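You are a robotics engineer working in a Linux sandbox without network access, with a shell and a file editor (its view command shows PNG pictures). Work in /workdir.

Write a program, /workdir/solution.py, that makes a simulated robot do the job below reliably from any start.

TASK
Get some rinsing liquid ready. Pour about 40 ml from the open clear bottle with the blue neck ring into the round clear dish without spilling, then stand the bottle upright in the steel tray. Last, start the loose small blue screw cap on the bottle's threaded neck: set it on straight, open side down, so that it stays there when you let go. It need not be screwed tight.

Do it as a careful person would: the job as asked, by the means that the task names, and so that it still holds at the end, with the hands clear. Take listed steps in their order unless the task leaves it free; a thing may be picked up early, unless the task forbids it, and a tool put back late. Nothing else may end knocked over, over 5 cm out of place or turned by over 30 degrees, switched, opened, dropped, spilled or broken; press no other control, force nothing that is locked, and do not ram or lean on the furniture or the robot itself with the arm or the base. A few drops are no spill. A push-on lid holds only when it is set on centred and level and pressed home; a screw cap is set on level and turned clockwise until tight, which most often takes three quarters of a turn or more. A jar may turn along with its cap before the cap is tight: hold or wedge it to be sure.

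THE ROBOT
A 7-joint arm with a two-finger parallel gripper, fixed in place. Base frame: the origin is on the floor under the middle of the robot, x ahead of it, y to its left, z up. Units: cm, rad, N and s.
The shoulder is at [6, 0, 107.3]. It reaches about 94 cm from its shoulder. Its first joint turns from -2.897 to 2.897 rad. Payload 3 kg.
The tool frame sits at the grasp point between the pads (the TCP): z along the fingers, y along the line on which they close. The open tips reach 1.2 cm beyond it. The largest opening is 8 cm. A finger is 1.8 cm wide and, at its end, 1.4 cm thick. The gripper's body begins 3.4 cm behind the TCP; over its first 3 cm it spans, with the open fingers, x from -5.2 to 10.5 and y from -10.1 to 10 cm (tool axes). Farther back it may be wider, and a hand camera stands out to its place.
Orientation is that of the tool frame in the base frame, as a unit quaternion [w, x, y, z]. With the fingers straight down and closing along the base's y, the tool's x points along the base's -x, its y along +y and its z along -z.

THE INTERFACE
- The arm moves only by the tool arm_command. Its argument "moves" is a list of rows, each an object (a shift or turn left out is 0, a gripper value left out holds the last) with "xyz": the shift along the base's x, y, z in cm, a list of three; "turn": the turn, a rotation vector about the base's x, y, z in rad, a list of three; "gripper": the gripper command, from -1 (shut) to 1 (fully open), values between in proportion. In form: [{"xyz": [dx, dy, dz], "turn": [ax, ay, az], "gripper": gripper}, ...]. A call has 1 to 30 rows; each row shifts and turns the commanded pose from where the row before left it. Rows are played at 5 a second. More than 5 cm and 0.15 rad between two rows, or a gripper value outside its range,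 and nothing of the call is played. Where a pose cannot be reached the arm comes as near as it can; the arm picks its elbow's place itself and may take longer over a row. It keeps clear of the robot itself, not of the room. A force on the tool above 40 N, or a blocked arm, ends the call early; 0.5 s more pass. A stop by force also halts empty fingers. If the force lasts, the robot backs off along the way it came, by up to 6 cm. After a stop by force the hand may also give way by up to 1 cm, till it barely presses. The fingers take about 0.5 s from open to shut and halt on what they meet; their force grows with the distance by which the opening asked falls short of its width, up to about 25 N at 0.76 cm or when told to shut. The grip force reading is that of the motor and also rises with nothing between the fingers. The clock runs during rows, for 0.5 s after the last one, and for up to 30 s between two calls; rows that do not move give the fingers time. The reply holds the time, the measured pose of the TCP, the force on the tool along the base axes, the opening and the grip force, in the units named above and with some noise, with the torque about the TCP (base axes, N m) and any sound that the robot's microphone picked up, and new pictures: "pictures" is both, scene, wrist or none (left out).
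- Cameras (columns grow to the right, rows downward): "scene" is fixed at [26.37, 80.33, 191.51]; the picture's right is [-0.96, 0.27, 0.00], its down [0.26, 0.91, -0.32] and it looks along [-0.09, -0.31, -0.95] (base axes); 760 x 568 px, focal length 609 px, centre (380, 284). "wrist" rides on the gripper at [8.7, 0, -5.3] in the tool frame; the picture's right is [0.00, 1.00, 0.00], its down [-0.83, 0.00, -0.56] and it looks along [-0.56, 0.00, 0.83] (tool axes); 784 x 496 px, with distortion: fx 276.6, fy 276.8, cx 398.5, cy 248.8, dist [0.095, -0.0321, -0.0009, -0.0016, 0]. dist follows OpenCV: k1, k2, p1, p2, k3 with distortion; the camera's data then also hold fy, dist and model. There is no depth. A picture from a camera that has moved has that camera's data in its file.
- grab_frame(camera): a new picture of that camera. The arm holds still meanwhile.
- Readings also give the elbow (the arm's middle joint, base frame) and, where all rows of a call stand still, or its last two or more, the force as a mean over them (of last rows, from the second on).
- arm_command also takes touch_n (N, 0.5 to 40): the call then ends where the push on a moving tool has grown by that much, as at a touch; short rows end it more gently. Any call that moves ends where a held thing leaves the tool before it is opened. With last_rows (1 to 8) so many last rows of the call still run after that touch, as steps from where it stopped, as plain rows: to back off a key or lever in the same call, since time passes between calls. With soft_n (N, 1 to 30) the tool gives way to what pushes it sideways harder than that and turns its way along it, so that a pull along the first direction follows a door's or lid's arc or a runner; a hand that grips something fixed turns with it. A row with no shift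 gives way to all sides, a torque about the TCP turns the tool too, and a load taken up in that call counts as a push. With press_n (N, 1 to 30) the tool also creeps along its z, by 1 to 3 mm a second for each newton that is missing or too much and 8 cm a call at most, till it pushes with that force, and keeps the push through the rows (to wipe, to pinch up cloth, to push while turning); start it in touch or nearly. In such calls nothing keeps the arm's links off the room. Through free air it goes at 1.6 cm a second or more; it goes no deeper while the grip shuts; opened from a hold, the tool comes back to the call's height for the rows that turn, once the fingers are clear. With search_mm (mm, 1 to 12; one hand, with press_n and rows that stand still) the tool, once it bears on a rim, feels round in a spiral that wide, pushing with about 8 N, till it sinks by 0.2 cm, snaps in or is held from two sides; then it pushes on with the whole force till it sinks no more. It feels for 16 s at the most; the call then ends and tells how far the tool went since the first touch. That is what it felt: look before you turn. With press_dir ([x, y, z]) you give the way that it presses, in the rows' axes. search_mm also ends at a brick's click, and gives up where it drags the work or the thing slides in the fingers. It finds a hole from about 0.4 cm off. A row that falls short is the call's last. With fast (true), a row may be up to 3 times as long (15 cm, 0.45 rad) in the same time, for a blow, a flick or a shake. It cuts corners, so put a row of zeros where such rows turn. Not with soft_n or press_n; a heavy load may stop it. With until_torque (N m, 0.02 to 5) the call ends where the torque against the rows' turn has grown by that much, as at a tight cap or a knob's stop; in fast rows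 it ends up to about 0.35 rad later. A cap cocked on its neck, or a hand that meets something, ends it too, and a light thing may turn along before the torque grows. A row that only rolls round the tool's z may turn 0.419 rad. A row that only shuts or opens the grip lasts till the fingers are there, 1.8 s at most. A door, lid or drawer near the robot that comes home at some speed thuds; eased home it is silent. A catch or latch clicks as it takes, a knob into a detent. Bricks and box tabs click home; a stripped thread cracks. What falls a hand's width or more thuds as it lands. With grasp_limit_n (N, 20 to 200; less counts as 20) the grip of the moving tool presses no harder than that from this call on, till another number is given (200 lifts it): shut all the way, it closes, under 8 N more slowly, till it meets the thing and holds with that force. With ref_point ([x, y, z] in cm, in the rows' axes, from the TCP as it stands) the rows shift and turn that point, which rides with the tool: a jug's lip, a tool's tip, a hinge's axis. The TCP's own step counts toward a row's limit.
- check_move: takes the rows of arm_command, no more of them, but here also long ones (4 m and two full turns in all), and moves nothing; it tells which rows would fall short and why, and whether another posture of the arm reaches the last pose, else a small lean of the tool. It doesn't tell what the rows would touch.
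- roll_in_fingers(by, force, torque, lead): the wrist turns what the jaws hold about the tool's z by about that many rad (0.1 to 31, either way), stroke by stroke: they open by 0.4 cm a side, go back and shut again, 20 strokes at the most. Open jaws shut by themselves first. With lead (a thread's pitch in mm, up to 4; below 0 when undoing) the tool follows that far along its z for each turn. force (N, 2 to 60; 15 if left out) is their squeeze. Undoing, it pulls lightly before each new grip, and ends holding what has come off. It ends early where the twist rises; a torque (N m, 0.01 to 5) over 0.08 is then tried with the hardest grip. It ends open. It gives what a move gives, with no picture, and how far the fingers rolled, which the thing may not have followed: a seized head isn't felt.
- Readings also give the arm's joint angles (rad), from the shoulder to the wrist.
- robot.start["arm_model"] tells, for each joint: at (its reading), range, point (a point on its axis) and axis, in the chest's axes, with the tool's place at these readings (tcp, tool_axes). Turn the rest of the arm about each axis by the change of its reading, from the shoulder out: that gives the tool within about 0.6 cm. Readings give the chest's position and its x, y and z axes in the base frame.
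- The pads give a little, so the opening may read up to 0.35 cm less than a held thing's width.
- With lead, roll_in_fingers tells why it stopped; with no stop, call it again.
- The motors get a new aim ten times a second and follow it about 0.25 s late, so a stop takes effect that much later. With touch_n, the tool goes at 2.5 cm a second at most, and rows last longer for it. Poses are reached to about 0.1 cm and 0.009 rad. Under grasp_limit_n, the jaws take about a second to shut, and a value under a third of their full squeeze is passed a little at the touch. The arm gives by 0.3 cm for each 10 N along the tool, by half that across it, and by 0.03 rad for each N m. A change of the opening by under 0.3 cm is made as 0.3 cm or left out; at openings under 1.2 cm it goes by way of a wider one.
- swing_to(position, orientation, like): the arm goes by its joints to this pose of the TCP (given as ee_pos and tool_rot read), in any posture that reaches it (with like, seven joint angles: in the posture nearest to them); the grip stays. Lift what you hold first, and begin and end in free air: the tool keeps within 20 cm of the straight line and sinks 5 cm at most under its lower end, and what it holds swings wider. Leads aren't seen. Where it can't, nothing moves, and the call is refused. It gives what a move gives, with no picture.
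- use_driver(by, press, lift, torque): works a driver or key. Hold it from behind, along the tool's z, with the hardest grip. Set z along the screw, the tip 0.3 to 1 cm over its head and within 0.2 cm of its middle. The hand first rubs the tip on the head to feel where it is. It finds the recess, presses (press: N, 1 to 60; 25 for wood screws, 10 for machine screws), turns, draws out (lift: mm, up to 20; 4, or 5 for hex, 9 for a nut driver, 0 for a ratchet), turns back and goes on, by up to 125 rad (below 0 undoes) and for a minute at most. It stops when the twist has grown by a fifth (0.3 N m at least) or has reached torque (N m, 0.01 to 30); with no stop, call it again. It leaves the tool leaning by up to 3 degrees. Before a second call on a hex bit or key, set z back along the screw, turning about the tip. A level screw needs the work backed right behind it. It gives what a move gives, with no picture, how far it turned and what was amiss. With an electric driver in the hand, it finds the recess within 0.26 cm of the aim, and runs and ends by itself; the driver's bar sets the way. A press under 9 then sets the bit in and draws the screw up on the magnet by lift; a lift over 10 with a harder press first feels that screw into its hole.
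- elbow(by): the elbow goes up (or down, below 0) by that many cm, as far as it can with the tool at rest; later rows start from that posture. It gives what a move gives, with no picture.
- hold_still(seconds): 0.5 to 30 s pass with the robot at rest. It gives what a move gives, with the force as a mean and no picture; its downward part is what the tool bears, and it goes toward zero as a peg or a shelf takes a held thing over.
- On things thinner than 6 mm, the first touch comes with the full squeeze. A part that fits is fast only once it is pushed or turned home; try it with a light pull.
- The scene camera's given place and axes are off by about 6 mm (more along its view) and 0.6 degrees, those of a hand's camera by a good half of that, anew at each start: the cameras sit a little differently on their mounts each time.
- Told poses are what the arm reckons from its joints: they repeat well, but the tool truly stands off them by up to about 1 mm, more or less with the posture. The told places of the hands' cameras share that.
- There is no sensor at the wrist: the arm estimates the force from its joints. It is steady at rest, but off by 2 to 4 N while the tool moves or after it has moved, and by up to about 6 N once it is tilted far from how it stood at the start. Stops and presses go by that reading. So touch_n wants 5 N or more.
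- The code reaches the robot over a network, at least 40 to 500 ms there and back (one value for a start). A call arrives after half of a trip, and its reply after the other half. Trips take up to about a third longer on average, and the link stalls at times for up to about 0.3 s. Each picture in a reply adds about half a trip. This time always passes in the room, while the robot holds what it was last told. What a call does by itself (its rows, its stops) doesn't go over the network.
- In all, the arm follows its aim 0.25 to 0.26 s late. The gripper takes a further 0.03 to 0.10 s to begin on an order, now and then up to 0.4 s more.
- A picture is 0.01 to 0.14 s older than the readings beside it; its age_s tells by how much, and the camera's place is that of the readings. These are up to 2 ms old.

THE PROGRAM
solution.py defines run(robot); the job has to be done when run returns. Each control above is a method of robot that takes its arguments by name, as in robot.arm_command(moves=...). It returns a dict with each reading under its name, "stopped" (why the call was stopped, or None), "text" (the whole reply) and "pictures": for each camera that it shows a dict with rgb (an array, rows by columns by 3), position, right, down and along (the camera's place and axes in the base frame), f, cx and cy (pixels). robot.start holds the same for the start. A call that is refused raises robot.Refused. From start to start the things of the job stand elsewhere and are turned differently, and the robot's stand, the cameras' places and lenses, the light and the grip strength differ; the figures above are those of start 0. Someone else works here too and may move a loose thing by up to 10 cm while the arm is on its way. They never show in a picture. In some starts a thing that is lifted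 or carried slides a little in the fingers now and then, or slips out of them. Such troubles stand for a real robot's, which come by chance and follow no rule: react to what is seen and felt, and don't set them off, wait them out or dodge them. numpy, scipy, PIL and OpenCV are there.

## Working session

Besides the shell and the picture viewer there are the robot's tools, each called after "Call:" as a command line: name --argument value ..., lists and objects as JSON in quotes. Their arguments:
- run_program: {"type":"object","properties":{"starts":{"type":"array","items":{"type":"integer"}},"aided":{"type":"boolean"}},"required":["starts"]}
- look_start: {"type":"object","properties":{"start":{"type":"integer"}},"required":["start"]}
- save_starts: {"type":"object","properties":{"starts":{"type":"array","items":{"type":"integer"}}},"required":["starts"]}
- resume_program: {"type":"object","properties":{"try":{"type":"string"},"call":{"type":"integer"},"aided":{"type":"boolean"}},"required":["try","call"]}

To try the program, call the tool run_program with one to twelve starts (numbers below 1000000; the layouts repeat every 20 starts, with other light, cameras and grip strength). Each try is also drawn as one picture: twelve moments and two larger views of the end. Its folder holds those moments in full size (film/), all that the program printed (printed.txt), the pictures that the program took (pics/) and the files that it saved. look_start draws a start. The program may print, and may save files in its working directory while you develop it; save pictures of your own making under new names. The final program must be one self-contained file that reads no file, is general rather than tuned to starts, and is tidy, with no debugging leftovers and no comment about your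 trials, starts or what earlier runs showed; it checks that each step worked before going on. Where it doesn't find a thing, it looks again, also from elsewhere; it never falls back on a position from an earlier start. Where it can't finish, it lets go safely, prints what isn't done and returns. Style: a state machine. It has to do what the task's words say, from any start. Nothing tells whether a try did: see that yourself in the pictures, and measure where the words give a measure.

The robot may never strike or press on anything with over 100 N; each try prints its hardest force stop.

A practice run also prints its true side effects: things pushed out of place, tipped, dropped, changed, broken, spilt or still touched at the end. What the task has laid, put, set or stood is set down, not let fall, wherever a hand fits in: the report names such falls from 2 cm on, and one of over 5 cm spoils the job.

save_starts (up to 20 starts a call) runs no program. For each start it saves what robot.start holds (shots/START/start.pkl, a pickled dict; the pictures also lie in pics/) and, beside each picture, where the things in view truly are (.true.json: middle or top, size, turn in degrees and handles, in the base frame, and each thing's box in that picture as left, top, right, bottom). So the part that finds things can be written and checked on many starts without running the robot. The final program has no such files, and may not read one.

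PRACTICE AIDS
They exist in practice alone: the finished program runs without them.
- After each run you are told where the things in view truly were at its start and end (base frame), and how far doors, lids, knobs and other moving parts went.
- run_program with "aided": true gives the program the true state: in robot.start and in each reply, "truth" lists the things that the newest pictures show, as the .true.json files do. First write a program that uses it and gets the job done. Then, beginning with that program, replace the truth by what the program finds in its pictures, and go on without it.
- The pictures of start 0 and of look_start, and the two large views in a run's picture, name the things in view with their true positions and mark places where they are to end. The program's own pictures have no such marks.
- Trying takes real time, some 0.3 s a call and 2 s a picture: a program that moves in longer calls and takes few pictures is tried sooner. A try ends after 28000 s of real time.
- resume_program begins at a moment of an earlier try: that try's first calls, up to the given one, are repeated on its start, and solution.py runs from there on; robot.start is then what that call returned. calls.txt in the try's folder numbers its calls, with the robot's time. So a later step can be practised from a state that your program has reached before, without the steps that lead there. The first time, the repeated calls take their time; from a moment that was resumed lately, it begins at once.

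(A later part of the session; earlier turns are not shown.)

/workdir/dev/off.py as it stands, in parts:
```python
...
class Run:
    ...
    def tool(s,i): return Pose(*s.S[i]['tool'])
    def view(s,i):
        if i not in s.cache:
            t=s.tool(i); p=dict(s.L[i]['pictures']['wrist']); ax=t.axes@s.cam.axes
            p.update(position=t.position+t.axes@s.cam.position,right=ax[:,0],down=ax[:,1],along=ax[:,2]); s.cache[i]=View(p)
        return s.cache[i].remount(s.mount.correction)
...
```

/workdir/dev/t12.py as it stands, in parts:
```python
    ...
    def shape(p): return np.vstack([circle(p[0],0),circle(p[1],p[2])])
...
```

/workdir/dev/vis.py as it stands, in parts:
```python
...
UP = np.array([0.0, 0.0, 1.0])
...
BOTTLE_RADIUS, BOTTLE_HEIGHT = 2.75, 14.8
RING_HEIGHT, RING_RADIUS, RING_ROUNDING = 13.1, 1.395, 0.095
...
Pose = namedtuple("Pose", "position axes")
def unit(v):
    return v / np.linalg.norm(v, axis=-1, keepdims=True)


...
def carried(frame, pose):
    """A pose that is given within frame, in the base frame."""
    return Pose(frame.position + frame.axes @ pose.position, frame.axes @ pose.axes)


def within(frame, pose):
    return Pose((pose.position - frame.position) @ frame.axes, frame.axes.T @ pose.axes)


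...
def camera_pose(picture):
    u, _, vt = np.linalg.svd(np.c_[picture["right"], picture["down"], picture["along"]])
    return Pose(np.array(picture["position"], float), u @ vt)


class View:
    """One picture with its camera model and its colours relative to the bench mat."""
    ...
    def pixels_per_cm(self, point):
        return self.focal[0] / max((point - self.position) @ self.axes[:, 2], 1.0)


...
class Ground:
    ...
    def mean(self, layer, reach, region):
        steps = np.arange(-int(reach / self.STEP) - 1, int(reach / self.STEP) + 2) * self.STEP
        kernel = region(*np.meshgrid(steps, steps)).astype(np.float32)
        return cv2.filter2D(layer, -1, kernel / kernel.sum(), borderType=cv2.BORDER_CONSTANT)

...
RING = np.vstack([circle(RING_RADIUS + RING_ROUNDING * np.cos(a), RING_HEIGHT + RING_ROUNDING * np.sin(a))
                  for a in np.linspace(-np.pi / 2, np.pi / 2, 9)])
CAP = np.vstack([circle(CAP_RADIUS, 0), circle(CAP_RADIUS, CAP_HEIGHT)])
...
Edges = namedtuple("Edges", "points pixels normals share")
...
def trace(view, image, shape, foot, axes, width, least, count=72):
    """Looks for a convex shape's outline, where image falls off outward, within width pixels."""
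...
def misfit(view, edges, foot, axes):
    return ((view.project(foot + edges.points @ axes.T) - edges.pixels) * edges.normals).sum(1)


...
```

View /workdir/pics/v.png

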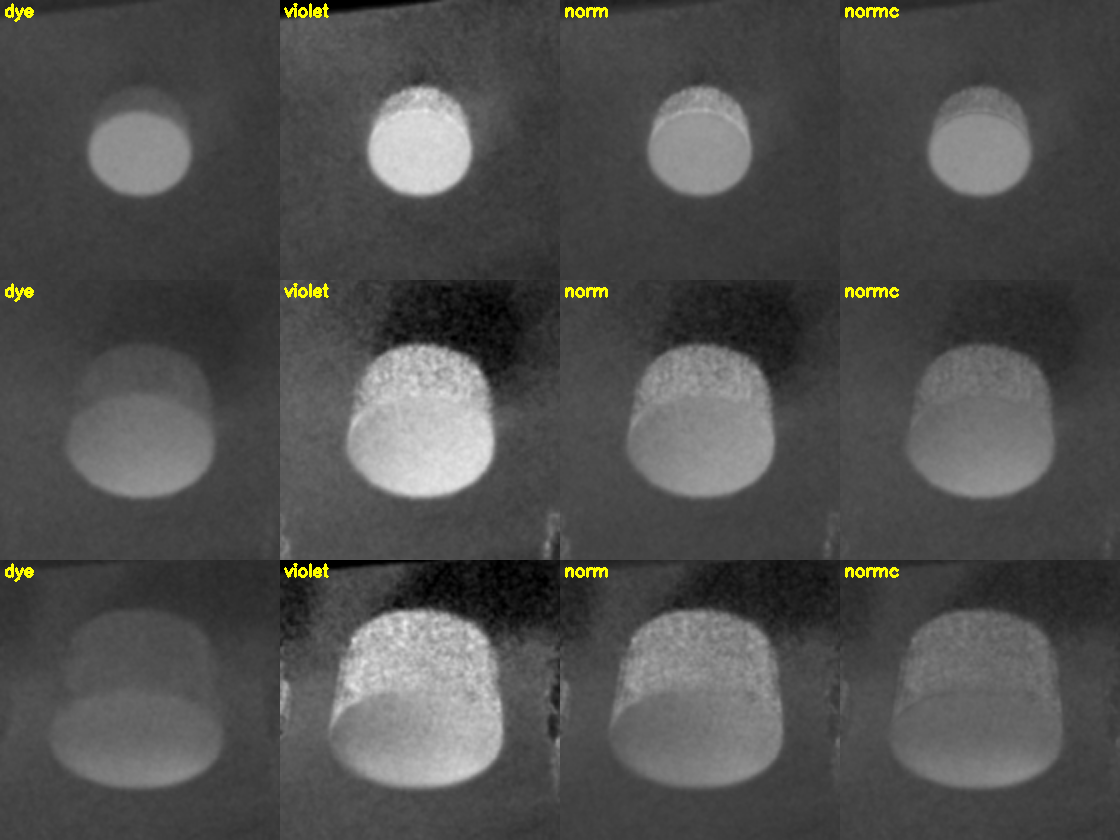

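```bash
cd /workdir/dev; cat > t27.py <<'E'
import pickle,numpy as np,cv2,vis
from vis import *
np.set_printoptions(precision=2,suppress=True,linewidth=190)
S=pickle.load(open('caps.pkl','rb'))
def fb(view,image, shape, foot, axes, search=0.4):
    start = np.array(foot, float)
    scale = view.pixels_per_cm(foot + axes @ shape.mean(0))
    for width in (search, search / 2, search / 4, 0.0):
        edges = trace(view, image, shape, foot, axes, max(2.0, width * scale), 0.008, count=120)
        if edges.share < 0.2: return foot,0
        foot = least_squares(lambda x: np.r_[misfit(view, edges, x, axes), 0.05 * (x - start)], foot,
                             loss="cauchy", f_scale=0.4 if width < search else 1.5).x
    close = np.abs(misfit(view, edges, foot, axes)) < 0.9
    return foot,edges.share * close.mean()
for s in S:
    st=s['st']
    if st['carrying']!='cap' and st['tag']!='check_cap': continue
    v=View(s['pic'],st['mount'],s['pose']); tool=Pose(*st['tool'])
    th=carried(tool,Pose(*st['held']))
    if st['tag']=='check_cap': th=Pose(np.array(st['things']['bottle'][0])+(BOTTLE_HEIGHT-0.95)*UP,np.eye(3))
    row=''
    for k,im in (('dye',v.dye),('violet',v.violet),('norm',v.dye/np.exp(v.light))):
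        f,sc=fb(v,im,CAP,th.position,th.axes)
        row+=' | %s %.2f %s'%(k,sc,(f-th.position)@tool.axes)
    print(s['run'][4:],s['i'],st['tag'][:7],row)
E
python3 t27.py
```

```text
start1 64 grasp_c  | dye 0.67 [-0.06  0.1  -0.07] | violet 0.71 [-0.05  0.09 -0.07] | norm 0.77 [-0.07  0.1  -0.06]
start1 67 view_ne  | dye 0.63 [-0.07  0.11 -0.06] | violet 0.54 [-0.06  0.11 -0.07] | norm 0.62 [-0.09  0.1  -0.05]
start1 69 view_ne  | dye 0.66 [-0.11  0.1  -0.03] | violet 0.68 [-0.1   0.09 -0.04] | norm 0.72 [-0.14  0.1  -0.01]
start1 71 view_ne  | dye 0.72 [-0.08  0.09 -0.06] | violet 0.76 [-0.14  0.09 -0.01] | norm 0.79 [-0.15  0.1  -0.01]
start1 73 view_ne  | dye 0.68 [-0.07  0.08 -0.08] | violet 0.74 [-0.16  0.09 -0.01] | norm 0.73 [-0.16  0.09 -0.01]
start1 77 set_cap  | dye 0.68 [-0.07  0.04 -0.06] | violet 0.78 [-0.12  0.05 -0.02] | norm 0.80 [-0.16  0.05 -0.  ]
start1 83 check_c  | dye 0.71 [-0.07  0.08  0.15] | violet 0.68 [-0.08  0.09  0.17] | norm 0.71 [-0.13  0.08  0.21]
start2 168 grasp_c  | dye 0.60 [-0.06 -0.01 -0.03] | violet 0.69 [-0.1 -0.   0. ] | norm 0.77 [-0.09 -0.01 -0.  ]
start2 171 view_ne  | dye 0.73 [-0.08  0.01 -0.01] | violet 0.78 [-0.18  0.    0.06] | norm 0.80 [-0.16  0.    0.04]
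start2 173 view_ne  | dye 0.64 [-0.08  0.   -0.02] | violet 0.82 [-0.15 -0.    0.04] | norm 0.80 [-0.16  0.    0.04]
start2 175 view_ne  | dye 0.60 [-0.08 -0.01  0.11] | violet 0.80 [-0.15 -0.01  0.17] | norm 0.85 [-0.17 -0.01  0.18]
start2 177 view_ne  | dye 0.57 [-0.04 -0.    0.09] | violet 0.72 [-0.07  0.    0.09] | norm 0.80 [-0.1  -0.    0.11]
start2 181 set_cap  | dye 0.60 [-0.07 -0.01  0.1 ] | violet 0.73 [-0.07 -0.01  0.09] | norm 0.72 [-0.11 -0.01  0.11]
start2 187 check_c  | dye 0.85 [0.   0.02 0.15] | violet 0.91 [-0.03  0.02  0.19] | norm 0.94 [-0.05  0.02  0.21]
start5 144 grasp_c  | dye 0.58 [-0.06  0.01 -0.1 ] | violet 0.72 [-0.07  0.01 -0.09] | norm 0.73 [-0.08  0.01 -0.08]
start5 147 view_ne  | dye 0.67 [-0.09  0.01 -0.08] | violet 0.78 [-0.18  0.02 -0.04] | norm 0.82 [-0.16  0.01 -0.04]
start5 149 view_ne  | dye 0.74 [-0.08  0.   -0.09] | violet 0.79 [-0.17  0.   -0.02] | norm 0.83 [-0.18  0.01 -0.02]
start5 151 view_ne  | dye 0.73 [-0.1   0.02 -0.07] | violet 0.79 [-0.21  0.01  0.01] | norm 0.79 [-0.22  0.01  0.01]
start5 153 view_ne  | dye 0.72 [-0.03  0.01 -0.11] | violet 0.57 [-0.    0.04 -0.14] | norm 0.63 [-0.07  0.03 -0.09]
start5 157 set_cap  | dye 0.64 [-0.03  0.   -0.11] | violet 0.74 [-0.06  0.02 -0.11] | norm 0.77 [-0.1   0.02 -0.08]
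start5 163 check_c  | dye 0.88 [ 0.13 -0.15  0.11] | violet 0.94 [ 0.06 -0.16  0.17] | norm 0.96 [ 0.04 -0.16  0.19]
start10 81 grasp_c  | dye 0.71 [-0.07  0.01 -0.07] | violet 0.67 [-0.09  0.05 -0.05] | norm 0.68 [-0.09  0.05 -0.05]
start10 84 view_ne  | dye 0.73 [-0.1   0.02 -0.05] | violet 0.64 [-0.18  0.04 -0.01] | norm 0.68 [-0.16  0.02 -0.01]
start10 86 view_ne  | dye 0.67 [-0.09  0.02 -0.05] | violet 0.73 [-0.17 -0.    0.01] | norm 0.78 [-0.18  0.01  0.02]
start10 88 view_ne  | dye 0.57 [-0.1   0.01 -0.04] | violet 0.74 [-0.22  0.01  0.05] | norm 0.73 [-0.23  0.01  0.06]
start10 90 view_ne  | dye 0.54 [-0.1   0.02 -0.05] | violet 0.79 [-0.07  0.05 -0.08] | norm 0.73 [-0.15  0.03 -0.02]
start10 94 set_cap  | dye 0.57 [-0.09  0.   -0.06] | violet 0.68 [-0.02  0.05 -0.12] | norm 0.70 [-0.07  0.05 -0.1 ]
start10 100 check_c  | dye 0.85 [-0.19  0.16  0.11] | violet 0.91 [-0.22  0.16  0.15] | norm 0.96 [-0.25  0.16  0.17]
start11 80 grasp_c  | dye 0.71 [-0.01  0.03  0.01] | violet 0.78 [-0.09  0.03  0.06] | norm 0.79 [-0.09  0.03  0.06]
start11 83 view_ne  | dye 0.80 [-0.02  0.03  0.02] | violet 0.79 [-0.14  0.03  0.09] | norm 0.81 [-0.13  0.03  0.09]
start11 85 view_ne  | dye 0.73 [-0.03  0.03  0.02] | violet 0.79 [-0.13  0.03  0.1 ] | norm 0.84 [-0.13  0.03  0.1 ]
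start11 87 view_ne  | dye 0.69 [-0.07  0.02  0.05] | violet 0.79 [-0.19  0.02  0.15] | norm 0.85 [-0.2   0.02  0.15]
start11 89 view_ne  | dye 0.63 [-0.02 -0.02  0.01] | violet 0.72 [-0.04 -0.02  0.01] | norm 0.79 [-0.13 -0.02  0.07]
start11 93 set_cap  | dye 0.64 [-0.04 -0.02  0.01] | violet 0.78 [-0.05 -0.03  0.01] | norm 0.78 [-0.1  -0.03  0.04]
start11 99 check_c  | dye 0.90 [-0.01 -0.02  0.13] | violet 0.93 [-0.06 -0.02  0.19] | norm 0.94 [-0.08 -0.02  0.2 ]
start12 195 grasp_c  | dye 0.67 [-0.02  0.03 -0.05] | violet 0.78 [-0.06  0.04 -0.02] | norm 0.84 [-0.07  0.04 -0.02]
start12 198 view_ne  | dye 0.77 [-0.06  0.03  0.21] | violet 0.75 [-0.16  0.03  0.27] | norm 0.76 [-0.15  0.03  0.27]
start12 200 view_ne  | dye 0.68 [-0.06  0.03  0.22] | violet 0.85 [-0.13  0.02  0.27] | norm 0.89 [-0.15  0.03  0.28]
start12 202 view_ne  | dye 0.73 [-0.05  0.03 -0.02] | violet 0.87 [-0.15  0.03  0.04] | norm 0.88 [-0.15  0.03  0.04]
start12 204 view_ne  | dye 0.62 [-0.    0.04  0.06] | violet 0.79 [-0.03  0.05  0.07] | norm 0.79 [-0.07  0.06  0.1 ]
start12 208 set_cap  | dye 0.64 [-0.06  0.02 -0.03] | violet 0.75 [-0.08  0.03 -0.02] | norm 0.78 [-0.13  0.02  0.01]
start12 214 check_c  | dye 0.88 [-0.02  0.05  0.1 ] | violet 0.91 [-0.08  0.04  0.16] | norm 0.95 [-0.11  0.04  0.18]
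start14 116 grasp_c  | dye 0.58 [-0.06  0.03 -0.03] | violet 0.72 [-0.11  0.04  0.01] | norm 0.72 [-0.13  0.05  0.02]
start14 119 view_ne  | dye 0.72 [-0.12  0.04 -0.01] | violet 0.77 [-0.22  0.03  0.06] | norm 0.78 [-0.23  0.03  0.08]
start14 121 view_ne  | dye 0.64 [-0.15  0.03  0.03] | violet 0.75 [-0.25  0.03  0.1 ] | norm 0.81 [-0.26  0.04  0.1 ]
start14 123 view_ne  | dye 0.59 [-0.18  0.03  0.04] | violet 0.68 [-0.31  0.03  0.14] | norm 0.71 [-0.34  0.03  0.16]
start14 125 view_ne  | dye 0.57 [-0.08  0.04 -0.03] | violet 0.56 [-0.11  0.03 -0.  ] | norm 0.61 [-0.24  0.07  0.09]
start14 129 set_cap  | dye 0.57 [-0.13  0.03  0.01] | violet 0.67 [-0.2   0.05  0.06] | norm 0.68 [-0.26  0.06  0.1 ]
start14 134 set_cap  | dye 0.52 [-0.13  0.03  0.01] | violet 0.66 [-0.18  0.04  0.03] | norm 0.66 [-0.25  0.06  0.09]
start14 140 check_c  | dye 0.88 [-0.1  -0.1   0.12] | violet 0.88 [-0.18 -0.09  0.19] | norm 0.88 [-0.22 -0.1   0.22]
start16 133 grasp_c  | dye 0.58 [-0.07  0.01  0.  ] | violet 0.66 [-0.09  0.01  0.01] | norm 0.69 [-0.1   0.01  0.02]
start16 136 view_ne  | dye 0.72 [-0.1  -0.    0.03] | violet 0.79 [-0.21 -0.01  0.1 ] | norm 0.82 [-0.21 -0.01  0.1 ]
start16 138 view_ne  | dye 0.65 [-0.1   0.    0.03] | violet 0.76 [-0.19 -0.    0.1 ] | norm 0.82 [-0.2  -0.01  0.11]
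start16 140 view_ne  | dye 0.66 [-0.12  0.02  0.04] | violet 0.71 [-0.24  0.01  0.14] | norm 0.71 [-0.28  0.01  0.16]
start16 142 view_ne  | dye 0.63 [-0.05  0.   -0.  ] | violet 0.73 [-0.06  0.01  0.  ] | norm 0.78 [-0.14  0.    0.05]
start16 146 set_cap  | dye 0.66 [-0.06 -0.    0.  ] | violet 0.58 [-0.02 -0.   -0.05] | norm 0.69 [-0.16  0.    0.07]
start16 152 check_c  | dye 0.90 [-0.15 -0.08  0.17] | violet 0.92 [-0.25 -0.09  0.28] | norm 0.92 [-0.28 -0.1   0.31]
start3 79 grasp_c  | dye 0.60 [-0.1   0.05  0.02] | violet 0.73 [-0.14  0.05  0.05] | norm 0.74 [-0.15  0.05  0.05]
start3 82 view_ne  | dye 0.73 [-0.11  0.04  0.03] | violet 0.77 [-0.19  0.03  0.07] | norm 0.78 [-0.19  0.03  0.08]
start3 84 view_ne  | dye 0.69 [-0.13  0.04  0.04] | violet 0.70 [-0.17  0.02  0.07] | norm 0.74 [-0.19  0.03  0.08]
start3 86 view_ne  | dye 0.64 [-0.16  0.04  0.06] | violet 0.73 [-0.27  0.02  0.14] | norm 0.72 [-0.31  0.03  0.17]
start3 88 view_ne  | dye 0.59 [-0.08  0.04 -0.  ] | violet 0.63 [-0.16  0.05  0.04] | norm 0.73 [-0.21  0.04  0.07]
start3 92 set_cap  | dye 0.68 [-0.09  0.02  0.01] | violet 0.60 [-0.16  0.04  0.04] | norm 0.66 [-0.21  0.03  0.07]
start3 97 set_cap  | dye 0.62 [-0.1   0.02  0.01] | violet 0.62 [-0.15  0.03  0.03] | norm 0.68 [-0.21  0.03  0.07]
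start3 103 check_c  | dye 0.83 [-0.02 -0.17  0.16] | violet 0.91 [-0.08 -0.17  0.23] | norm 0.93 [-0.11 -0.18  0.25]
start4 176 grasp_c  | dye 0.31 [-0.1  -0.03 -0.01] | violet 0.68 [-0.09 -0.04  0.  ] | norm 0.66 [-0.12 -0.04  0.02]
start6 186 grasp_c  | dye 0.69 [-0.08  0.02 -0.07] | violet 0.78 [-0.11  0.02 -0.04] | norm 0.78 [-0.12  0.02 -0.04]
start6 189 view_ne  | dye 0.73 [-0.08  0.01 -0.06] | violet 0.81 [-0.2   0.01  0.  ] | norm 0.79 [-0.19  0.01  0.01]
start6 191 view_ne  | dye 0.76 [-0.1   0.01 -0.06] | violet 0.78 [-0.18  0.01  0.  ] | norm 0.82 [-0.19  0.01  0.01]
start6 193 view_ne  | dye 0.61 [-0.11  0.01 -0.05] | violet 0.72 [-0.2   0.01  0.02] | norm 0.73 [-0.23  0.01  0.03]
start6 195 view_ne  | dye 0.62 [-0.09  0.01 -0.06] | violet 0.67 [-0.07  0.05 -0.09] | norm 0.76 [-0.17  0.03 -0.01]
start6 199 set_cap  | dye 0.63 [-0.1   0.01 -0.06] | violet 0.71 [-0.09  0.03 -0.07] | norm 0.78 [-0.15  0.02 -0.03]
start6 205 check_c  | dye 0.79 [-0.07  0.05  0.13] | violet 0.86 [-0.12  0.05  0.19] | norm 0.95 [-0.14  0.05  0.2 ]
start7 310 grasp_c  | dye 0.63 [-0.05 -0.01  0.02] | violet 0.71 [-0.09 -0.01  0.06] | norm 0.71 [-0.09 -0.01  0.06]
start7 313 view_ne  | dye 0.65 [-0.05 -0.02  0.02] | violet 0.62 [-0.06  0.01  0.04] | norm 0.71 [-0.12 -0.01  0.07]
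start7 315 view_ne  | dye 0.71 [-0.08 -0.01  0.04] | violet 0.75 [-0.13 -0.01  0.09] | norm 0.76 [-0.16 -0.01  0.1 ]
start7 317 view_ne  | dye 0.73 [-0.09 -0.01  0.04] | violet 0.71 [-0.18 -0.02  0.12] | norm 0.73 [-0.19 -0.01  0.12]
start7 319 view_ne  | dye 0.65 [-0.09 -0.01  0.04] | violet 0.63 [-0.19 -0.02  0.11] | norm 0.71 [-0.21 -0.02  0.12]
start7 323 set_cap  | dye 0.64 [-0.07 -0.03  0.02] | violet 0.73 [-0.15 -0.02  0.09] | norm 0.76 [-0.2  -0.02  0.11]
start7 329 check_c  | dye 0.78 [-0.01  0.02  0.13] | violet 0.84 [-0.1   0.02  0.22] | norm 0.82 [-0.15  0.02  0.26]
start8 76 grasp_c  | dye 0.62 [-0.12  0.02  0.1 ] | violet 0.65 [-0.07  0.01  0.03] | norm 0.61 [-0.07  0.01  0.03]
start8 79 view_ne  | dye 0.69 [-0.13  0.01  0.1 ] | violet 0.72 [-0.22  0.01  0.16] | norm 0.74 [-0.21  0.01  0.15]
start8 81 view_ne  | dye 0.67 [-0.13  0.01  0.1 ] | violet 0.84 [-0.21  0.    0.16] | norm 0.85 [-0.22  0.01  0.16]
start8 83 view_ne  | dye 0.60 [-0.15  0.02  0.12] | violet 0.73 [-0.25  0.02  0.19] | norm 0.80 [-0.27  0.01  0.21]
start8 85 view_ne  | dye 0.62 [-0.13  0.01  0.1 ] | violet 0.67 [-0.13  0.04  0.1 ] | norm 0.67 [-0.18  0.    0.13]
start8 89 set_cap  | dye 0.59 [-0.25  0.    0.2 ] | violet 0.59 [-0.27  0.    0.2 ] | norm 0.61 [-0.31  0.    0.22]
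start8 94 set_cap  | dye 0.54 [-0.29 -0.01  0.22] | violet 0.65 [-0.3  -0.    0.21] | norm 0.65 [-0.33 -0.    0.24]
start8 100 check_c  | dye 0.89 [ 0.16 -0.11  0.06] | violet 0.93 [ 0.08 -0.11  0.14] | norm 0.93 [ 0.05 -0.11  0.16]
start9 106 grasp_c  | dye 0.65 [-0.15  0.05 -0.  ] | violet 0.76 [-0.18  0.05  0.03] | norm 0.78 [-0.18  0.06  0.03]
start9 109 view_ne  | dye 0.72 [-0.15  0.04 -0.  ] | violet 0.72 [-0.24  0.06  0.04] | norm 0.74 [-0.22  0.06  0.04]
start9 111 view_ne  | dye 0.66 [-0.17  0.05  0.01] | violet 0.68 [-0.26  0.05  0.08] | norm 0.72 [-0.26  0.05  0.08]
start9 113 view_ne  | dye 0.67 [-0.19  0.05  0.03] | violet 0.79 [-0.29  0.04  0.11] | norm 0.82 [-0.29  0.04  0.11]
start9 115 view_ne  | dye 0.66 [-0.16  0.03  0.  ] | violet 0.76 [-0.17  0.03 -0.  ] | norm 0.79 [-0.2   0.03  0.02]
start9 119 set_cap  | dye 0.69 [-0.13  0.01 -0.02] | violet 0.73 [-0.15  0.01 -0.02] | norm 0.78 [-0.2   0.01  0.01]
start9 125 check_c  | dye 0.90 [ 0.01 -0.09  0.15] | violet 0.89 [-0.06 -0.09  0.22] | norm 0.92 [-0.08 -0.1   0.23]
```

```bash
cd /workdir/dev; cat > t28.py <<'E'
import pickle,glob,numpy as np
from vis import *
def fb(view,image, shape, foot, axes, search=0.4,least=0.008):
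    start = np.array(foot, float)
    scale = view.pixels_per_cm(foot + axes @ shape.mean(0))
    for width in (search, search / 2, search / 4, 0.0):
        edges = trace(view, image, shape, foot, axes, max(2.0, width * scale), least, count=120)
        toward = unit(((view.position - foot) @ axes)[:2])
        near = edges.points[:, :2] @ toward > -0.5 * RING_RADIUS
        edges = Edges(*(part[near] for part in edges[:3]), near.sum() / 80)
        if edges.share < 0.2: return foot,0
        foot = least_squares(lambda x: np.r_[misfit(view, edges, x, axes), 0.05 * (x - start)], foot,
                             loss="cauchy", f_scale=0.4 if width < search else 1.5).x
    close = np.abs(misfit(view, edges, foot, axes)) < 0.9
    return foot,edges.share * close.mean()
for r in sorted(glob.glob('/workdir/runs/019*/log.pkl')):
    L=pickle.load(open(r,'rb'))
    w,x,y,z=L[0]['tool_rot']; p0=Pose(np.array(L[0]['ee_pos']),Rotation.from_quat([x,y,z,w]).as_matrix())
    cam=within(p0,camera_pose(L[0]['pictures']['wrist'])); R={}
    for i,l in enumerate(L):
        st=l.get('state')
        if st and 'wrist' in l['pictures'] and st['tag'] in('view_bottle','grasp_bottle','pour','stand_bottle','check_tray','view_neck'):
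            tool=Pose(*st['tool']); v=View(l['pictures']['wrist'],st['mount'],carried(tool,cam))
            t=[t for t in l['truth'] if t['name']=='alcohol bottle']
            if st['carrying']=='bottle': th=carried(tool,Pose(*st['held']))
            elif t: th=Pose(np.array(t[0]['centre'])-7.4*UP,np.eye(3))
            else: continue
            R.setdefault(st['tag'],[]).append((fb(v,v.dye,RING,th.position,th.axes,0.6)[1],fb(v,v.dye,RING,th.position,th.axes,0.6,0.016)[1]))
    print(r.split('/')[-2],{k[:7]:np.sort(np.array(v),0)[min(1,len(v)-1) if k=='pour' else 0].round(2).tolist() for k,v in R.items()})
E
python3 t28.py; grep -h "see tray" ../runs/019_start8/full.txt; grep -h "in tray" ../runs/019_*/full.txt
```

```text
019_start0 {'view_bo': [0.98, 0.7], 'grasp_b': [0.94, 0.9], 'pour': [0.95, 0.79], 'stand_b': [0.97, 0.92]}
019_start10 {'view_bo': [0.99, 0.94], 'grasp_b': [0.91, 0.74], 'pour': [0.9, 0.81], 'stand_b': [0.88, 0.82], 'check_t': [0.98, 0.98], 'view_ne': [0.95, 0.65]}
019_start11 {'view_bo': [0.98, 0.86], 'grasp_b': [0.94, 0.92], 'pour': [0.92, 0.88], 'stand_b': [0.91, 0.89], 'check_t': [0.99, 0.99], 'view_ne': [0.98, 0.85]}
019_start12 {'view_bo': [0.95, 0.56], 'grasp_b': [0.91, 0.84], 'pour': [0.95, 0.6], 'stand_b': [0.84, 0.79], 'check_t': [0.99, 0.99], 'view_ne': [0.96, 0.66]}
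019_start14 {'view_bo': [0.98, 0.89], 'grasp_b': [0.9, 0.77], 'pour': [0.86, 0.78], 'stand_b': [0.91, 0.77], 'check_t': [0.98, 0.98], 'view_ne': [0.9, 0.51]}
019_start16 {'view_bo': [0.96, 0.69], 'grasp_b': [0.95, 0.82], 'pour': [0.9, 0.59], 'stand_b': [0.95, 0.9], 'check_t': [0.99, 0.99], 'view_ne': [0.94, 0.82]}
019_start3 {'view_bo': [0.98, 0.9], 'grasp_b': [0.89, 0.82], 'pour': [0.86, 0.81], 'stand_b': [0.9, 0.84], 'check_t': [0.98, 0.98], 'view_ne': [0.98, 0.84]}
019_start4 {'view_bo': [0.92, 0.57], 'grasp_b': [0.91, 0.9], 'pour': [0.96, 0.78], 'stand_b': [0.84, 0.8], 'check_t': [0.98, 0.98]}
019_start6 {'view_bo': [0.98, 0.9], 'grasp_b': [0.91, 0.88], 'pour': [0.0, 0.0], 'stand_b': [0.84, 0.82], 'check_t': [0.99, 0.99], 'view_ne': [0.95, 0.8]}
019_start7 {'view_bo': [0.98, 0.88], 'grasp_b': [0.95, 0.87], 'pour': [0.84, 0.74], 'stand_b': [0.86, 0.86], 'check_t': [0.99, 0.99], 'view_ne': [0.89, 0.71]}
019_start8 {'view_bo': [0.99, 0.96], 'grasp_b': [0.98, 0.82], 'pour': [0.98, 0.85], 'stand_b': [0.82, 0.81], 'check_t': [0.99, 0.99], 'view_ne': [0.98, 0.52]}
019_start9 {'view_bo': [0.98, 0.96], 'grasp_b': [0.89, 0.85], 'pour': [0.92, 0.88], 'stand_b': [0.64, 0.76], 'check_t': [0.99, 0.99], 'view_ne': [0.98, 0.9]}
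    see tray [ 9.292 57.993 86.   ] score 0.68 err [ 0.492 -0.207  0.   ] 
    see tray [ 8.565 58.231 86.   ] score 0.65 err [-0.235  0.031  0.   ] 
    see tray [ 8.742 58.193 86.08 ] score 0.70 err [-0.058 -0.007  0.08 ] 
    see tray [ 8.646 58.167 86.08 ] score 0.84 err [-0.054 -0.033  0.08 ] 
    in tray at [-0.182  0.249  0.537]
    in tray at [-0.564  0.07   0.513]
    in tray at [0.057 0.008 0.542]
    in tray at [ 0.215 -1.43   0.663]
    in tray at [0.755 0.638 0.626]
    in tray at [ 0.209 -0.503  0.512]
    in tray at [-1.615  0.057  0.565]
    in tray at [0.614 0.386 0.566]
    in tray at [-1.5    0.013  0.61 ]
    in tray at [1.756 1.379 0.51 ]
    in tray at [-0.059  0.249  0.555]
```

```bash
cd /workdir/dev; for s in 8 14; do grep -E "see tray|lowered|in tray" ../runs/019_start$s/full.txt; python3 - $s <<'E'
import pickle,sys,numpy as np
np.set_printoptions(precision=2,suppress=True,linewidth=190)
L=pickle.load(open(f'/workdir/runs/019_start{sys.argv[1]}/log.pkl','rb'))
last=None
for i,l in enumerate(L):
    st=l.get('state')
    if st and 'tray' in st['things']:
        t=st['things']['tray']
        if last is None or not np.allclose(last,t[0]): print(i,st['tag'],t[0],np.degrees(t[1]),[(x['top'],x['yaw']) for x in l['truth'] if 'tray' in x['name']]); last=t[0]
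    if 'stand_bottle' in l['tag'] and 'ee_pos' in l: print('  ',i,l['ee_pos'],l['ft_force'],l['gripper_width'],l['stopped'] and 'stop',[(x.get('centre',x.get('top')),x.get('tilt')) for x in l['truth'] if 'tray' in x['name'] or 'bottle' in x['name']])
E
done
```

```text
    see tray [ 9.292 57.993 86.   ] score 0.68 err [ 0.492 -0.207  0.   ] 
    see tray [ 8.565 58.231 86.   ] score 0.65 err [-0.235  0.031  0.   ] 
    see tray [ 8.742 58.193 86.08 ] score 0.70 err [-0.058 -0.007  0.08 ] 
    lowered to [-0.084  0.026  0.02 ]
    see tray [ 8.646 58.167 86.08 ] score 0.84 err [-0.054 -0.033  0.08 ] 
    in tray at [1.756 1.379 0.51 ]
    see tray [38.413 46.947 86.   ] score 0.97 err [ 1.013 -1.253  0.   ] 
    lowered to [0.041 0.003 0.   ]
    lowered to [0.057 0.017 0.068]
    see tray [37.464 48.067 86.037] score 0.79 err [-0.036 -0.033  0.037] 
    in tray at [ 0.215 -1.43   0.663]Traceback (most recent call last):
  File "<stdin>", line 9, in <module>
KeyError: 'top'
Traceback (most recent call last):
  File "<stdin>", line 9, in <module>
KeyError: 'top'
```

```bash
cd /workdir/dev; for s in 8; do python3 - $s <<'E'
import pickle,sys,numpy as np
np.set_printoptions(precision=2,suppress=True,linewidth=190)
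L=pickle.load(open(f'/workdir/runs/019_start{sys.argv[1]}/log.pkl','rb'))
last=None
for i,l in enumerate(L):
    st=l.get('state')
    if st and 'tray' in st['things']:
        t=st['things']['tray']
        if last is None or not np.allclose(last,t[0]): print(i,st['tag'],t[0],np.degrees(t[1]),[(x.get('top',x.get('centre')),x['yaw']) for x in l['truth'] if 'tray' in x['name']]); last=t[0]
    if ('stand_bottle' in l['tag'] or 'check_tray' in l['tag']) and 'ee_pos' in l: print('  ',i,l['ee_pos'],l['ft_force'],l['gripper_width'],l['stopped'] and 'stop',[(x.get('centre',x.get('top')),x.get('tilt')) for x in l['truth'] if 'tray' in x['name'] or 'bottle' in x['name']])
E
done
```

```text
5 view_bottle [ 9.29 57.99 86.  ] 88.08528466561485 [([8.8, 58.2, 86.3], -94.0), ([8.8, 58.2, 87.1], -92.0)]
11 grasp_bottle [ 8.56 58.23 86.  ] 88.36483205615986 [([8.8, 58.2, 86.3], -94.0), ([8.8, 58.2, 87.1], -92.0)]
18 grasp_bottle [ 8.74 58.19 86.08] 88.0687998269741 [([8.8, 58.2, 86.3], -94.0), ([8.8, 58.2, 87.1], -92.0)]
   51 [40.56, 52.69, 96.93] [2.5, 0.1, -5.7] 5.4 None [([40.6, 52.7, 96.2], 0), ([8.8, 58.2, 86.3], None), ([8.8, 58.2, 87.1], 0)]
   53 [29.87, 55.05, 97.0] [3.0, -0.2, -6.4] 5.4 None [([29.9, 55.0, 96.3], 0), ([8.8, 58.2, 86.3], None), ([8.8, 58.2, 87.1], 0)]
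   55 [19.24, 57.45, 96.92] [4.0, 0.5, -7.4] 5.38 None [([19.3, 57.5, 96.2], 0), ([8.8, 58.2, 86.3], None), ([8.8, 58.2, 87.1], 0)]
   57 [8.64, 59.77, 96.95] [2.6, 0.5, -7.4] 5.38 None [([8.7, 59.8, 96.2], 0), ([8.8, 58.2, 86.3], None), ([8.8, 58.2, 87.1], 0)]
   59 [8.67, 59.81, 94.52] [1.2, 1.1, -6.0] 5.38 stop [([8.7, 59.8, 93.8], 0), ([8.8, 58.2, 86.3], None), ([8.8, 58.2, 87.1], 0)]
   60 [8.68, 59.79, 94.52] [1.9, 1.1, -6.0] 5.38 stop [([8.7, 59.8, 93.8], 0), ([8.8, 58.2, 86.3], None), ([8.8, 58.2, 87.1], 0)]
   61 [8.68, 59.79, 94.52] [1.7, 1.3, -6.6] 7.98 None [([7.4, 60.2, 93.8], 0), ([8.8, 58.2, 86.3], None), ([8.8, 58.2, 87.1], 0)]
   62 [5.85, 56.27, 95.56] [1.4, 2.3, -5.5] 7.98 None [([7.3, 60.0, 93.8], 0), ([8.7, 58.2, 86.3], None), ([8.7, 58.2, 87.1], 0)]
   64 [3.07, 52.7, 106.53] [1.7, 1.7, -8.2] 7.98 None [([7.3, 60.0, 93.8], 0), ([8.7, 58.2, 86.3], None), ([8.7, 58.2, 87.1], 0)]
   65 [4.27, 54.36, 110.41] [0.8, 0.3, -3.3] 7.98 None [([7.3, 60.0, 93.8], 0), ([8.7, 58.2, 86.3], None), ([8.7, 58.2, 87.1], 0)]
68 view_cap [ 8.65 58.17 86.08] 88.83542857544684 [([8.7, 58.2, 86.3], -93.0), ([8.7, 58.2, 87.1], -91.0)]
```

```bash
cd /workdir/dev; cat > t29.py <<'E'
import pickle,glob,sys,numpy as np
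from vis import *
np.set_printoptions(precision=2,suppress=True,linewidth=190)
for r in sorted(glob.glob('/workdir/runs/*/log.pkl')):
    if int(r.split('/')[-2][:3])<int(sys.argv[1]): continue
    L=pickle.load(open(r,'rb')); M=[(i,l) for i,l in enumerate(L) if 'ee_pos' in l and 'truth' in l]
    for (i,a),(j,b),(k,c) in zip(M,M[1:],M[2:]):
        if b['gripper_width']>a['gripper_width']+0.25 and a['gripper_force']>5:
            name='alcohol bottle' if a['gripper_width']>4 else 'lid'
            g=lambda l:next(((np.array(t['centre']),t['tilt']) for t in l['truth'] if t['name']==name),None)
            if g(a) is None or g(c) is None or g(b) is None: continue
            w,x,y,z=a['tool_rot']; R=Rotation.from_quat([x,y,z,w]).as_matrix()
            print(r.split('/')[-2],j,b['tag'][12:],name[:3],'w %.2f F %.0f'%(a['gripper_width'],a['gripper_force']),'move',(g(b)[0]-g(a)[0])@R,(g(c)[0]-g(a)[0])@R,'tilt',g(a)[1],g(b)[1],g(c)[1],a['ft_force'],b['ft_force'])
E
python3 t29.py 12
```

```text
012_start1 49 stand_bottle alc w 5.50 F 28 move [ 0.   -0.09  0.04] [ 0.   -0.09  0.04] tilt 0 0 0 [-0.4, -0.6, 1.7] [-0.5, -0.9, 0.7]
012_start1 81 set_cap lid w 2.91 F 17 move [ 0.07 -0.07 -0.  ] [ 0.07 -0.07 -0.  ] tilt 0 0 0 [0.0, -0.4, 1.8] [0.0, -0.4, 0.9]
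012_start2 31 regrip alc w 5.38 F 20 move [0. 0. 0.] [0. 0. 0.] tilt 0 0 0 [4.5, -0.7, 4.9] [4.3, -0.1, 4.0]
012_start2 71 regrip alc w 5.38 F 21 move [0. 0. 0.] [0. 0. 0.] tilt 0 0 0 [4.1, 1.4, 5.1] [3.8, 1.3, 4.7]
012_start2 111 regrip alc w 5.38 F 21 move [0. 0. 0.] [0. 0. 0.] tilt 0 0 0 [3.7, -1.1, 4.0] [3.6, 0.0, 2.8]
012_start2 153 stand_bottle alc w 5.38 F 21 move [0. 0. 0.] [0. 0. 0.] tilt 0 0 0 [3.2, 1.3, 4.3] [3.2, 1.3, 3.4]
012_start2 185 set_cap lid w 2.90 F 18 move [0. 0. 0.] [0. 0. 0.] tilt 0 0 0 [0.8, -1.3, 4.7] [0.4, -1.5, 2.0]
012_start5 36 regrip alc w 5.37 F 34 move [ 0.   -1.3  -0.08] [ 0.01 -1.56 -1.16] tilt 0 0 0 [-0.6, -0.1, 1.6] [-0.3, -0.3, 0.4]
012_start5 83 regrip alc w 5.43 F 37 move [0.   0.07 0.19] [0.   0.07 0.19] tilt 2 0 0 [1.0, 0.3, 0.1] [0.5, 1.1, -0.8]
012_start5 129 stand_bottle alc w 5.37 F 34 move [-0.    0.04 -0.14] [-0.    0.04 -0.14] tilt 1 0 0 [-0.6, 2.6, 1.0] [-0.4, 2.6, 0.0]
012_start5 161 set_cap lid w 2.91 F 19 move [ 0.23 -0.22  0.1 ] [ 0.23 -0.22  0.1 ] tilt 1 0 0 [-0.2, 0.3, 0.6] [-0.4, -0.1, -0.1]
019_start0 34 recover alc w 5.20 F 23 move [-0.1  -1.13 -0.54] [-0.3  -2.17 -1.18] tilt 17 8 0 [1.7, -0.7, 3.1] [1.4, 0.8, 2.4]
019_start0 80 regrip alc w 5.38 F 22 move [-0.   -0.1   0.02] [-0.   -0.1   0.02] tilt 0 0 0 [0.9, -0.5, 1.9] [0.8, -0.5, 1.4]
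019_start10 66 stand_bottle alc w 5.52 F 20 move [0. 0. 0.] [0. 0. 0.] tilt 0 0 0 [1.0, -2.1, 0.7] [1.0, -2.1, -0.5]
019_start10 98 set_cap lid w 2.88 F 20 move [-0.12  0.27 -0.  ] [-0.12  0.27 -0.  ] tilt 1 0 0 [-0.3, 0.7, -0.8] [0.4, 0.2, -0.9]
019_start11 64 stand_bottle alc w 5.46 F 39 move [ 0.   -0.1   0.01] [ 0.   -0.1   0.01] tilt 1 0 0 [-1.2, 2.3, 2.4] [-1.2, 2.4, 1.4]
019_start11 97 set_cap lid w 2.89 F 19 move [0. 0. 0.] [0. 0. 0.] tilt 0 0 0 [-0.9, -2.1, 3.0] [-0.4, -1.8, 0.8]
019_start12 22 recover alc w 5.34 F 23 move [ 0.   -0.03 -0.1 ] [ 0.   -0.03 -0.1 ] tilt 1 0 0 [-1.2, -1.4, 3.6] [-1.0, -1.0, 1.5]
019_start12 72 regrip alc w 5.37 F 24 move [0. 0. 0.] [0. 0. 0.] tilt 0 0 0 [-0.2, -0.6, 2.7] [-0.4, -0.7, 2.2]
019_start12 150 regrip alc w 5.37 F 24 move [0. 0. 0.] [0. 0. 0.] tilt 0 0 0 [-0.2, -3.8, 4.3] [-0.3, -3.4, 3.6]
019_start12 180 stand_bottle alc w 5.37 F 24 move [0. 0. 0.] [0. 0. 0.] tilt 0 0 0 [1.5, -3.0, 3.1] [1.7, -3.0, 2.7]
019_start12 212 set_cap lid w 2.88 F 16 move [0. 0. 0.] [0. 0. 0.] tilt 0 0 0 [0.7, -0.8, 0.5] [0.7, -1.2, -0.5]
019_start14 44 regrip alc w 5.37 F 32 move [-0.   -1.06 -0.6 ] [-0.   -1.06 -0.6 ] tilt 0 0 0 [-1.2, 0.6, 1.9] [-1.4, 0.9, 1.1]
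019_start14 101 stand_bottle alc w 5.44 F 36 move [0. 0. 0.] [0. 0. 0.] tilt 0 0 0 [-2.3, 0.8, 1.9] [-2.4, 0.9, 1.3]
019_start14 138 set_cap lid w 2.89 F 18 move [0. 0. 0.] [0. 0. 0.] tilt 0 0 0 [0.9, -2.2, 0.1] [0.5, -1.6, -0.1]
019_start16 86 regrip alc w 5.46 F 35 move [0. 0. 0.] [0. 0. 0.] tilt 0 0 0 [-0.6, 3.8, 4.0] [-0.9, 3.9, 3.5]
019_start16 118 stand_bottle alc w 5.46 F 36 move [0. 0. 0.] [0. 0. 0.] tilt 0 0 0 [0.8, 2.0, 1.7] [0.7, 2.1, 0.8]
019_start16 150 set_cap lid w 2.91 F 19 move [0. 0. 0.] [0. 0. 0.] tilt 0 0 0 [1.7, 1.5, 2.8] [1.6, 1.4, 2.2]
019_start3 64 stand_bottle alc w 5.50 F 31 move [ 0.  -0.1  0. ] [ 0.  -0.1  0. ] tilt 1 0 0 [-1.4, 3.2, 1.4] [-1.4, 2.9, 0.6]
019_start3 101 set_cap lid w 2.90 F 19 move [-0.04 -0.09  0.  ] [-0.04 -0.09  0.  ] tilt 0 0 0 [-1.4, -0.9, 1.9] [-1.5, -1.1, 1.3]
019_start4 91 stand_bottle alc w 5.42 F 36 move [0. 0. 0.] [0. 0. 0.] tilt 0 0 0 [-2.1, 1.3, 2.1] [-2.0, 1.5, 1.2]
019_start4 182 recover lid w 2.92 F 20 move [0. 0. 0.] [0. 0. 0.] tilt 0 0 0 [-2.0, -1.1, -0.1] [-1.9, -0.7, -0.5]
019_start6 48 regrip alc w 5.40 F 20 move [-0.    0.05 -0.09] [-0.    0.05 -0.09] tilt 0 0 0 [-0.9, -0.7, 1.7] [-1.1, -0.5, 1.2]
019_start6 73 recover alc w 5.37 F 19 move [ 0.    0.14 -0.04] [ 0.    0.14 -0.04] tilt 0 0 0 [-1.3, -1.4, 1.2] [-1.0, -1.2, 0.9]
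019_start6 99 recover alc w 5.37 F 20 move [0. 0. 0.] [0. 0. 0.] tilt 0 0 0 [0.1, 0.4, 1.6] [0.2, 0.7, 1.3]
019_start6 171 stand_bottle alc w 5.37 F 20 move [0. 0. 0.] [0. 0. 0.] tilt 0 0 0 [-0.3, -2.1, 2.8] [-0.1, -1.9, 2.3]
019_start6 203 set_cap lid w 2.89 F 23 move [0. 0. 0.] [0. 0. 0.] tilt 0 0 0 [-0.1, -0.6, 0.7] [0.2, -0.7, -0.1]
019_start7 48 regrip alc w 5.49 F 36 move [-0.    0.12  0.07] [-0.    0.12  0.07] tilt 0 0 0 [0.5, 2.9, 2.5] [0.2, 3.2, 1.5]
019_start7 108 regrip alc w 5.42 F 34 move [-0.1   0.07  0.29] [-0.1   0.07  0.29] tilt 2 0 0 [2.1, 3.4, 2.2] [1.9, 3.8, 1.3]
019_start7 144 regrip alc w 5.38 F 33 move [-0.    1.15  0.55] [-0.    1.25  0.53] tilt 0 0 0 [2.6, 2.3, 2.4] [3.1, 3.2, 0.8]
019_start7 180 regrip alc w 5.49 F 37 move [0.   1.2  0.36] [0.   1.2  0.36] tilt 0 0 0 [2.8, 2.8, 3.3] [3.1, 3.5, 1.8]
019_start7 206 recover alc w 5.44 F 36 move [-0.   -0.02 -0.1 ] [-0.   -0.02 -0.1 ] tilt 0 0 0 [1.7, 3.8, 1.4] [1.7, 3.9, 0.9]
019_start7 245 regrip alc w 5.40 F 34 move [-0.01 -1.22  0.53] [-0.01 -1.28  0.23] tilt 0 0 0 [2.4, 2.2, 2.6] [2.2, 3.2, 1.9]
019_start7 295 stand_bottle alc w 5.43 F 35 move [0. 0. 0.] [0. 0. 0.] tilt 0 0 0 [3.2, 4.0, 2.8] [2.9, 4.1, 2.2]
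019_start7 327 set_cap lid w 2.86 F 18 move [0. 0. 0.] [0. 0. 0.] tilt 0 0 0 [0.7, 1.3, 1.2] [0.8, 1.2, 0.6]
019_start8 61 stand_bottle alc w 5.38 F 36 move [-0.   -1.26 -0.5 ] [-0.   -1.22 -0.72] tilt 0 0 0 [1.9, 1.1, -6.0] [1.7, 1.3, -6.6]
019_start8 98 set_cap lid w 2.89 F 19 move [ 0.22 -0.02  0.  ] [ 0.22 -0.02  0.  ] tilt 1 0 0 [2.0, 0.1, 0.7] [1.1, -0.3, -1.2]
019_start9 91 stand_bottle alc w 5.47 F 35 move [0. 0. 0.] [0. 0. 0.] tilt 0 0 0 [-0.2, -2.2, 0.3] [0.0, -2.2, -0.9]
019_start9 123 set_cap lid w 2.93 F 18 move [ 0.08 -0.11  0.  ] [ 0.08 -0.11  0.  ] tilt 1 0 0 [0.3, 0.1, -0.2] [0.0, 0.2, -0.7]
```

```bash
cd /workdir/dev; cat > t30.py <<'E'
import pickle,numpy as np
from scipy.optimize import least_squares
D=[d for d in pickle.load(open('doses.pkl','rb')) if d['t1']-d['t0']>6]
G=sorted({(d['run'],d['grip']) for d in D})
def res(z):
    L0,S,lag=z[:3]; off=dict(zip(G,z[3:]))
    return np.r_[[(min(d['before'],(L0-S*np.radians(d['tilt']+off[(d['run'],d['grip'])]-85)+lag*d['before'])/(1+lag))-d['after'])/0.05 for d in D],z[3:]/0.3]
r=least_squares(res,np.r_[5.7,24,0.1,np.zeros(len(G))],loss='soft_l1')
print(r.x[:3],res(r.x)[:len(D)].std()*0.05,r.x[3:].std(),r.x[3:].min(),r.x[3:].max())
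E
python3 t30.py; cp p5_job.py p5_v2.py; cp p4_arm.py p4_v2.py; grep -n "fit_body\|CAP, " p*_vision.py p3*.py p5_job.py
```

```text
[5.76931283e+00 2.55730330e+01 2.50421235e-02] 0.05563270341113411 0.2554838149044642 -0.5471804284236754 0.311304632317138
p2_vision.py:185:        fit = fit_outline(view, view.dye, CAP, foot, 0.008)
p3_measure.py:3:def fit_body(view, shape, foot, axes, search=0.4):
p5_job.py:22:HOLDS = {"bottle": (RING, BOTTLE_RADIUS, 0.7, 0.035), "cap": (CAP, CAP_RADIUS, 0.4, 0.06)}
p5_job.py:139:        foot = fit_body(view, RING, known, np.eye(3))
p5_job.py:144:            foot = fit_body(view, RING, sighting.foot, np.eye(3))
p5_job.py:165:        fits = (fit_body(view, shape, thing.position - step * 1.5 * search * thing.axes[:, 2], thing.axes, search)
p5_job.py:351:        foot = fit_body(view, RING, self.things["bottle"].foot, np.eye(3), 0.8)  #DEV
p5_job.py:566:            cap = fit_outline(view, view.dye, CAP, foot, 0.008)
p5_job.py:631:        foot = fit_body(view, CAP, seat, np.eye(3))
p5_job.py:632:        print("    cap on neck", foot if foot is None else foot - seat, fit_outline(view, view.dye, CAP, seat, 0.008))  #DEV
```

```bash
cd /workdir/dev; cat > t31.py <<'E'
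exec(open('t27.py').read().split("for s in S:")[0])
R={}
for s in S:
    st=s['st']
    if st['carrying']!='cap' or st['tag']=='set_cap' or s['run'] in('019_start12','012_start2'): continue
    v=View(s['pic'],st['mount'],s['pose']); tool=Pose(*st['tool'])
    th=carried(tool,Pose(*st['held'])); L=np.exp(v.light)
    for k,im in (('dye',v.dye),('violet',v.violet),('norm',v.dye/L),('c.3',v.dye/np.minimum(L/0.3,1)),('c.45',v.dye/np.minimum(L/0.45,1)),('c.6',v.dye/np.minimum(L/0.6,1)),('dye2',2*v.dye),('sqrt',v.dye/np.sqrt(L))):
        f,sc=fb(v,im,CAP,th.position,th.axes)
        R.setdefault(k,{}).setdefault(s['run'],[]).append(np.r_[(f-tool.position)@tool.axes,sc])
ray=unit(np.array([-8.7,0,6.05]))
for k,d in R.items():
    sc=np.concatenate([np.array(v)[:,3] for v in d.values()])
    e=np.vstack([np.array(v)[1:,:3]-v[0][:3] for v in d.values() if len(v)>1])
    print(k,'score',np.sort(sc)[:4],'along mean %.3f rms %.3f max %.3f'%((e@ray).mean(),np.sqrt(((e@ray)**2).mean()),np.abs(e@ray).max()),'across max %.3f'%np.linalg.norm(np.cross(e,ray),axis=1).max())
E
python3 t31.py
```

```text
dye score [0.31 0.54 0.57 0.57] along mean 0.030 rms 0.043 max 0.139 across max 0.053
violet score [0.54 0.56 0.57 0.62] along mean 0.085 rms 0.117 max 0.240 across max 0.053
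norm score [0.61 0.61 0.62 0.63] along mean 0.108 rms 0.125 max 0.269 across max 0.054
c.3 score [0.44 0.53 0.53 0.56] along mean 0.029 rms 0.044 max 0.134 across max 0.055
c.45 score [0.55 0.56 0.57 0.57] along mean 0.019 rms 0.039 max 0.109 across max 0.052
c.6 score [0.61 0.62 0.62 0.62] along mean 0.074 rms 0.090 max 0.204 across max 0.056
dye2 score [0.57 0.62 0.62 0.65] along mean 0.035 rms 0.048 max 0.154 across max 0.059
sqrt score [0.57 0.57 0.58 0.66] along mean 0.081 rms 0.095 max 0.231 across max 0.056
```

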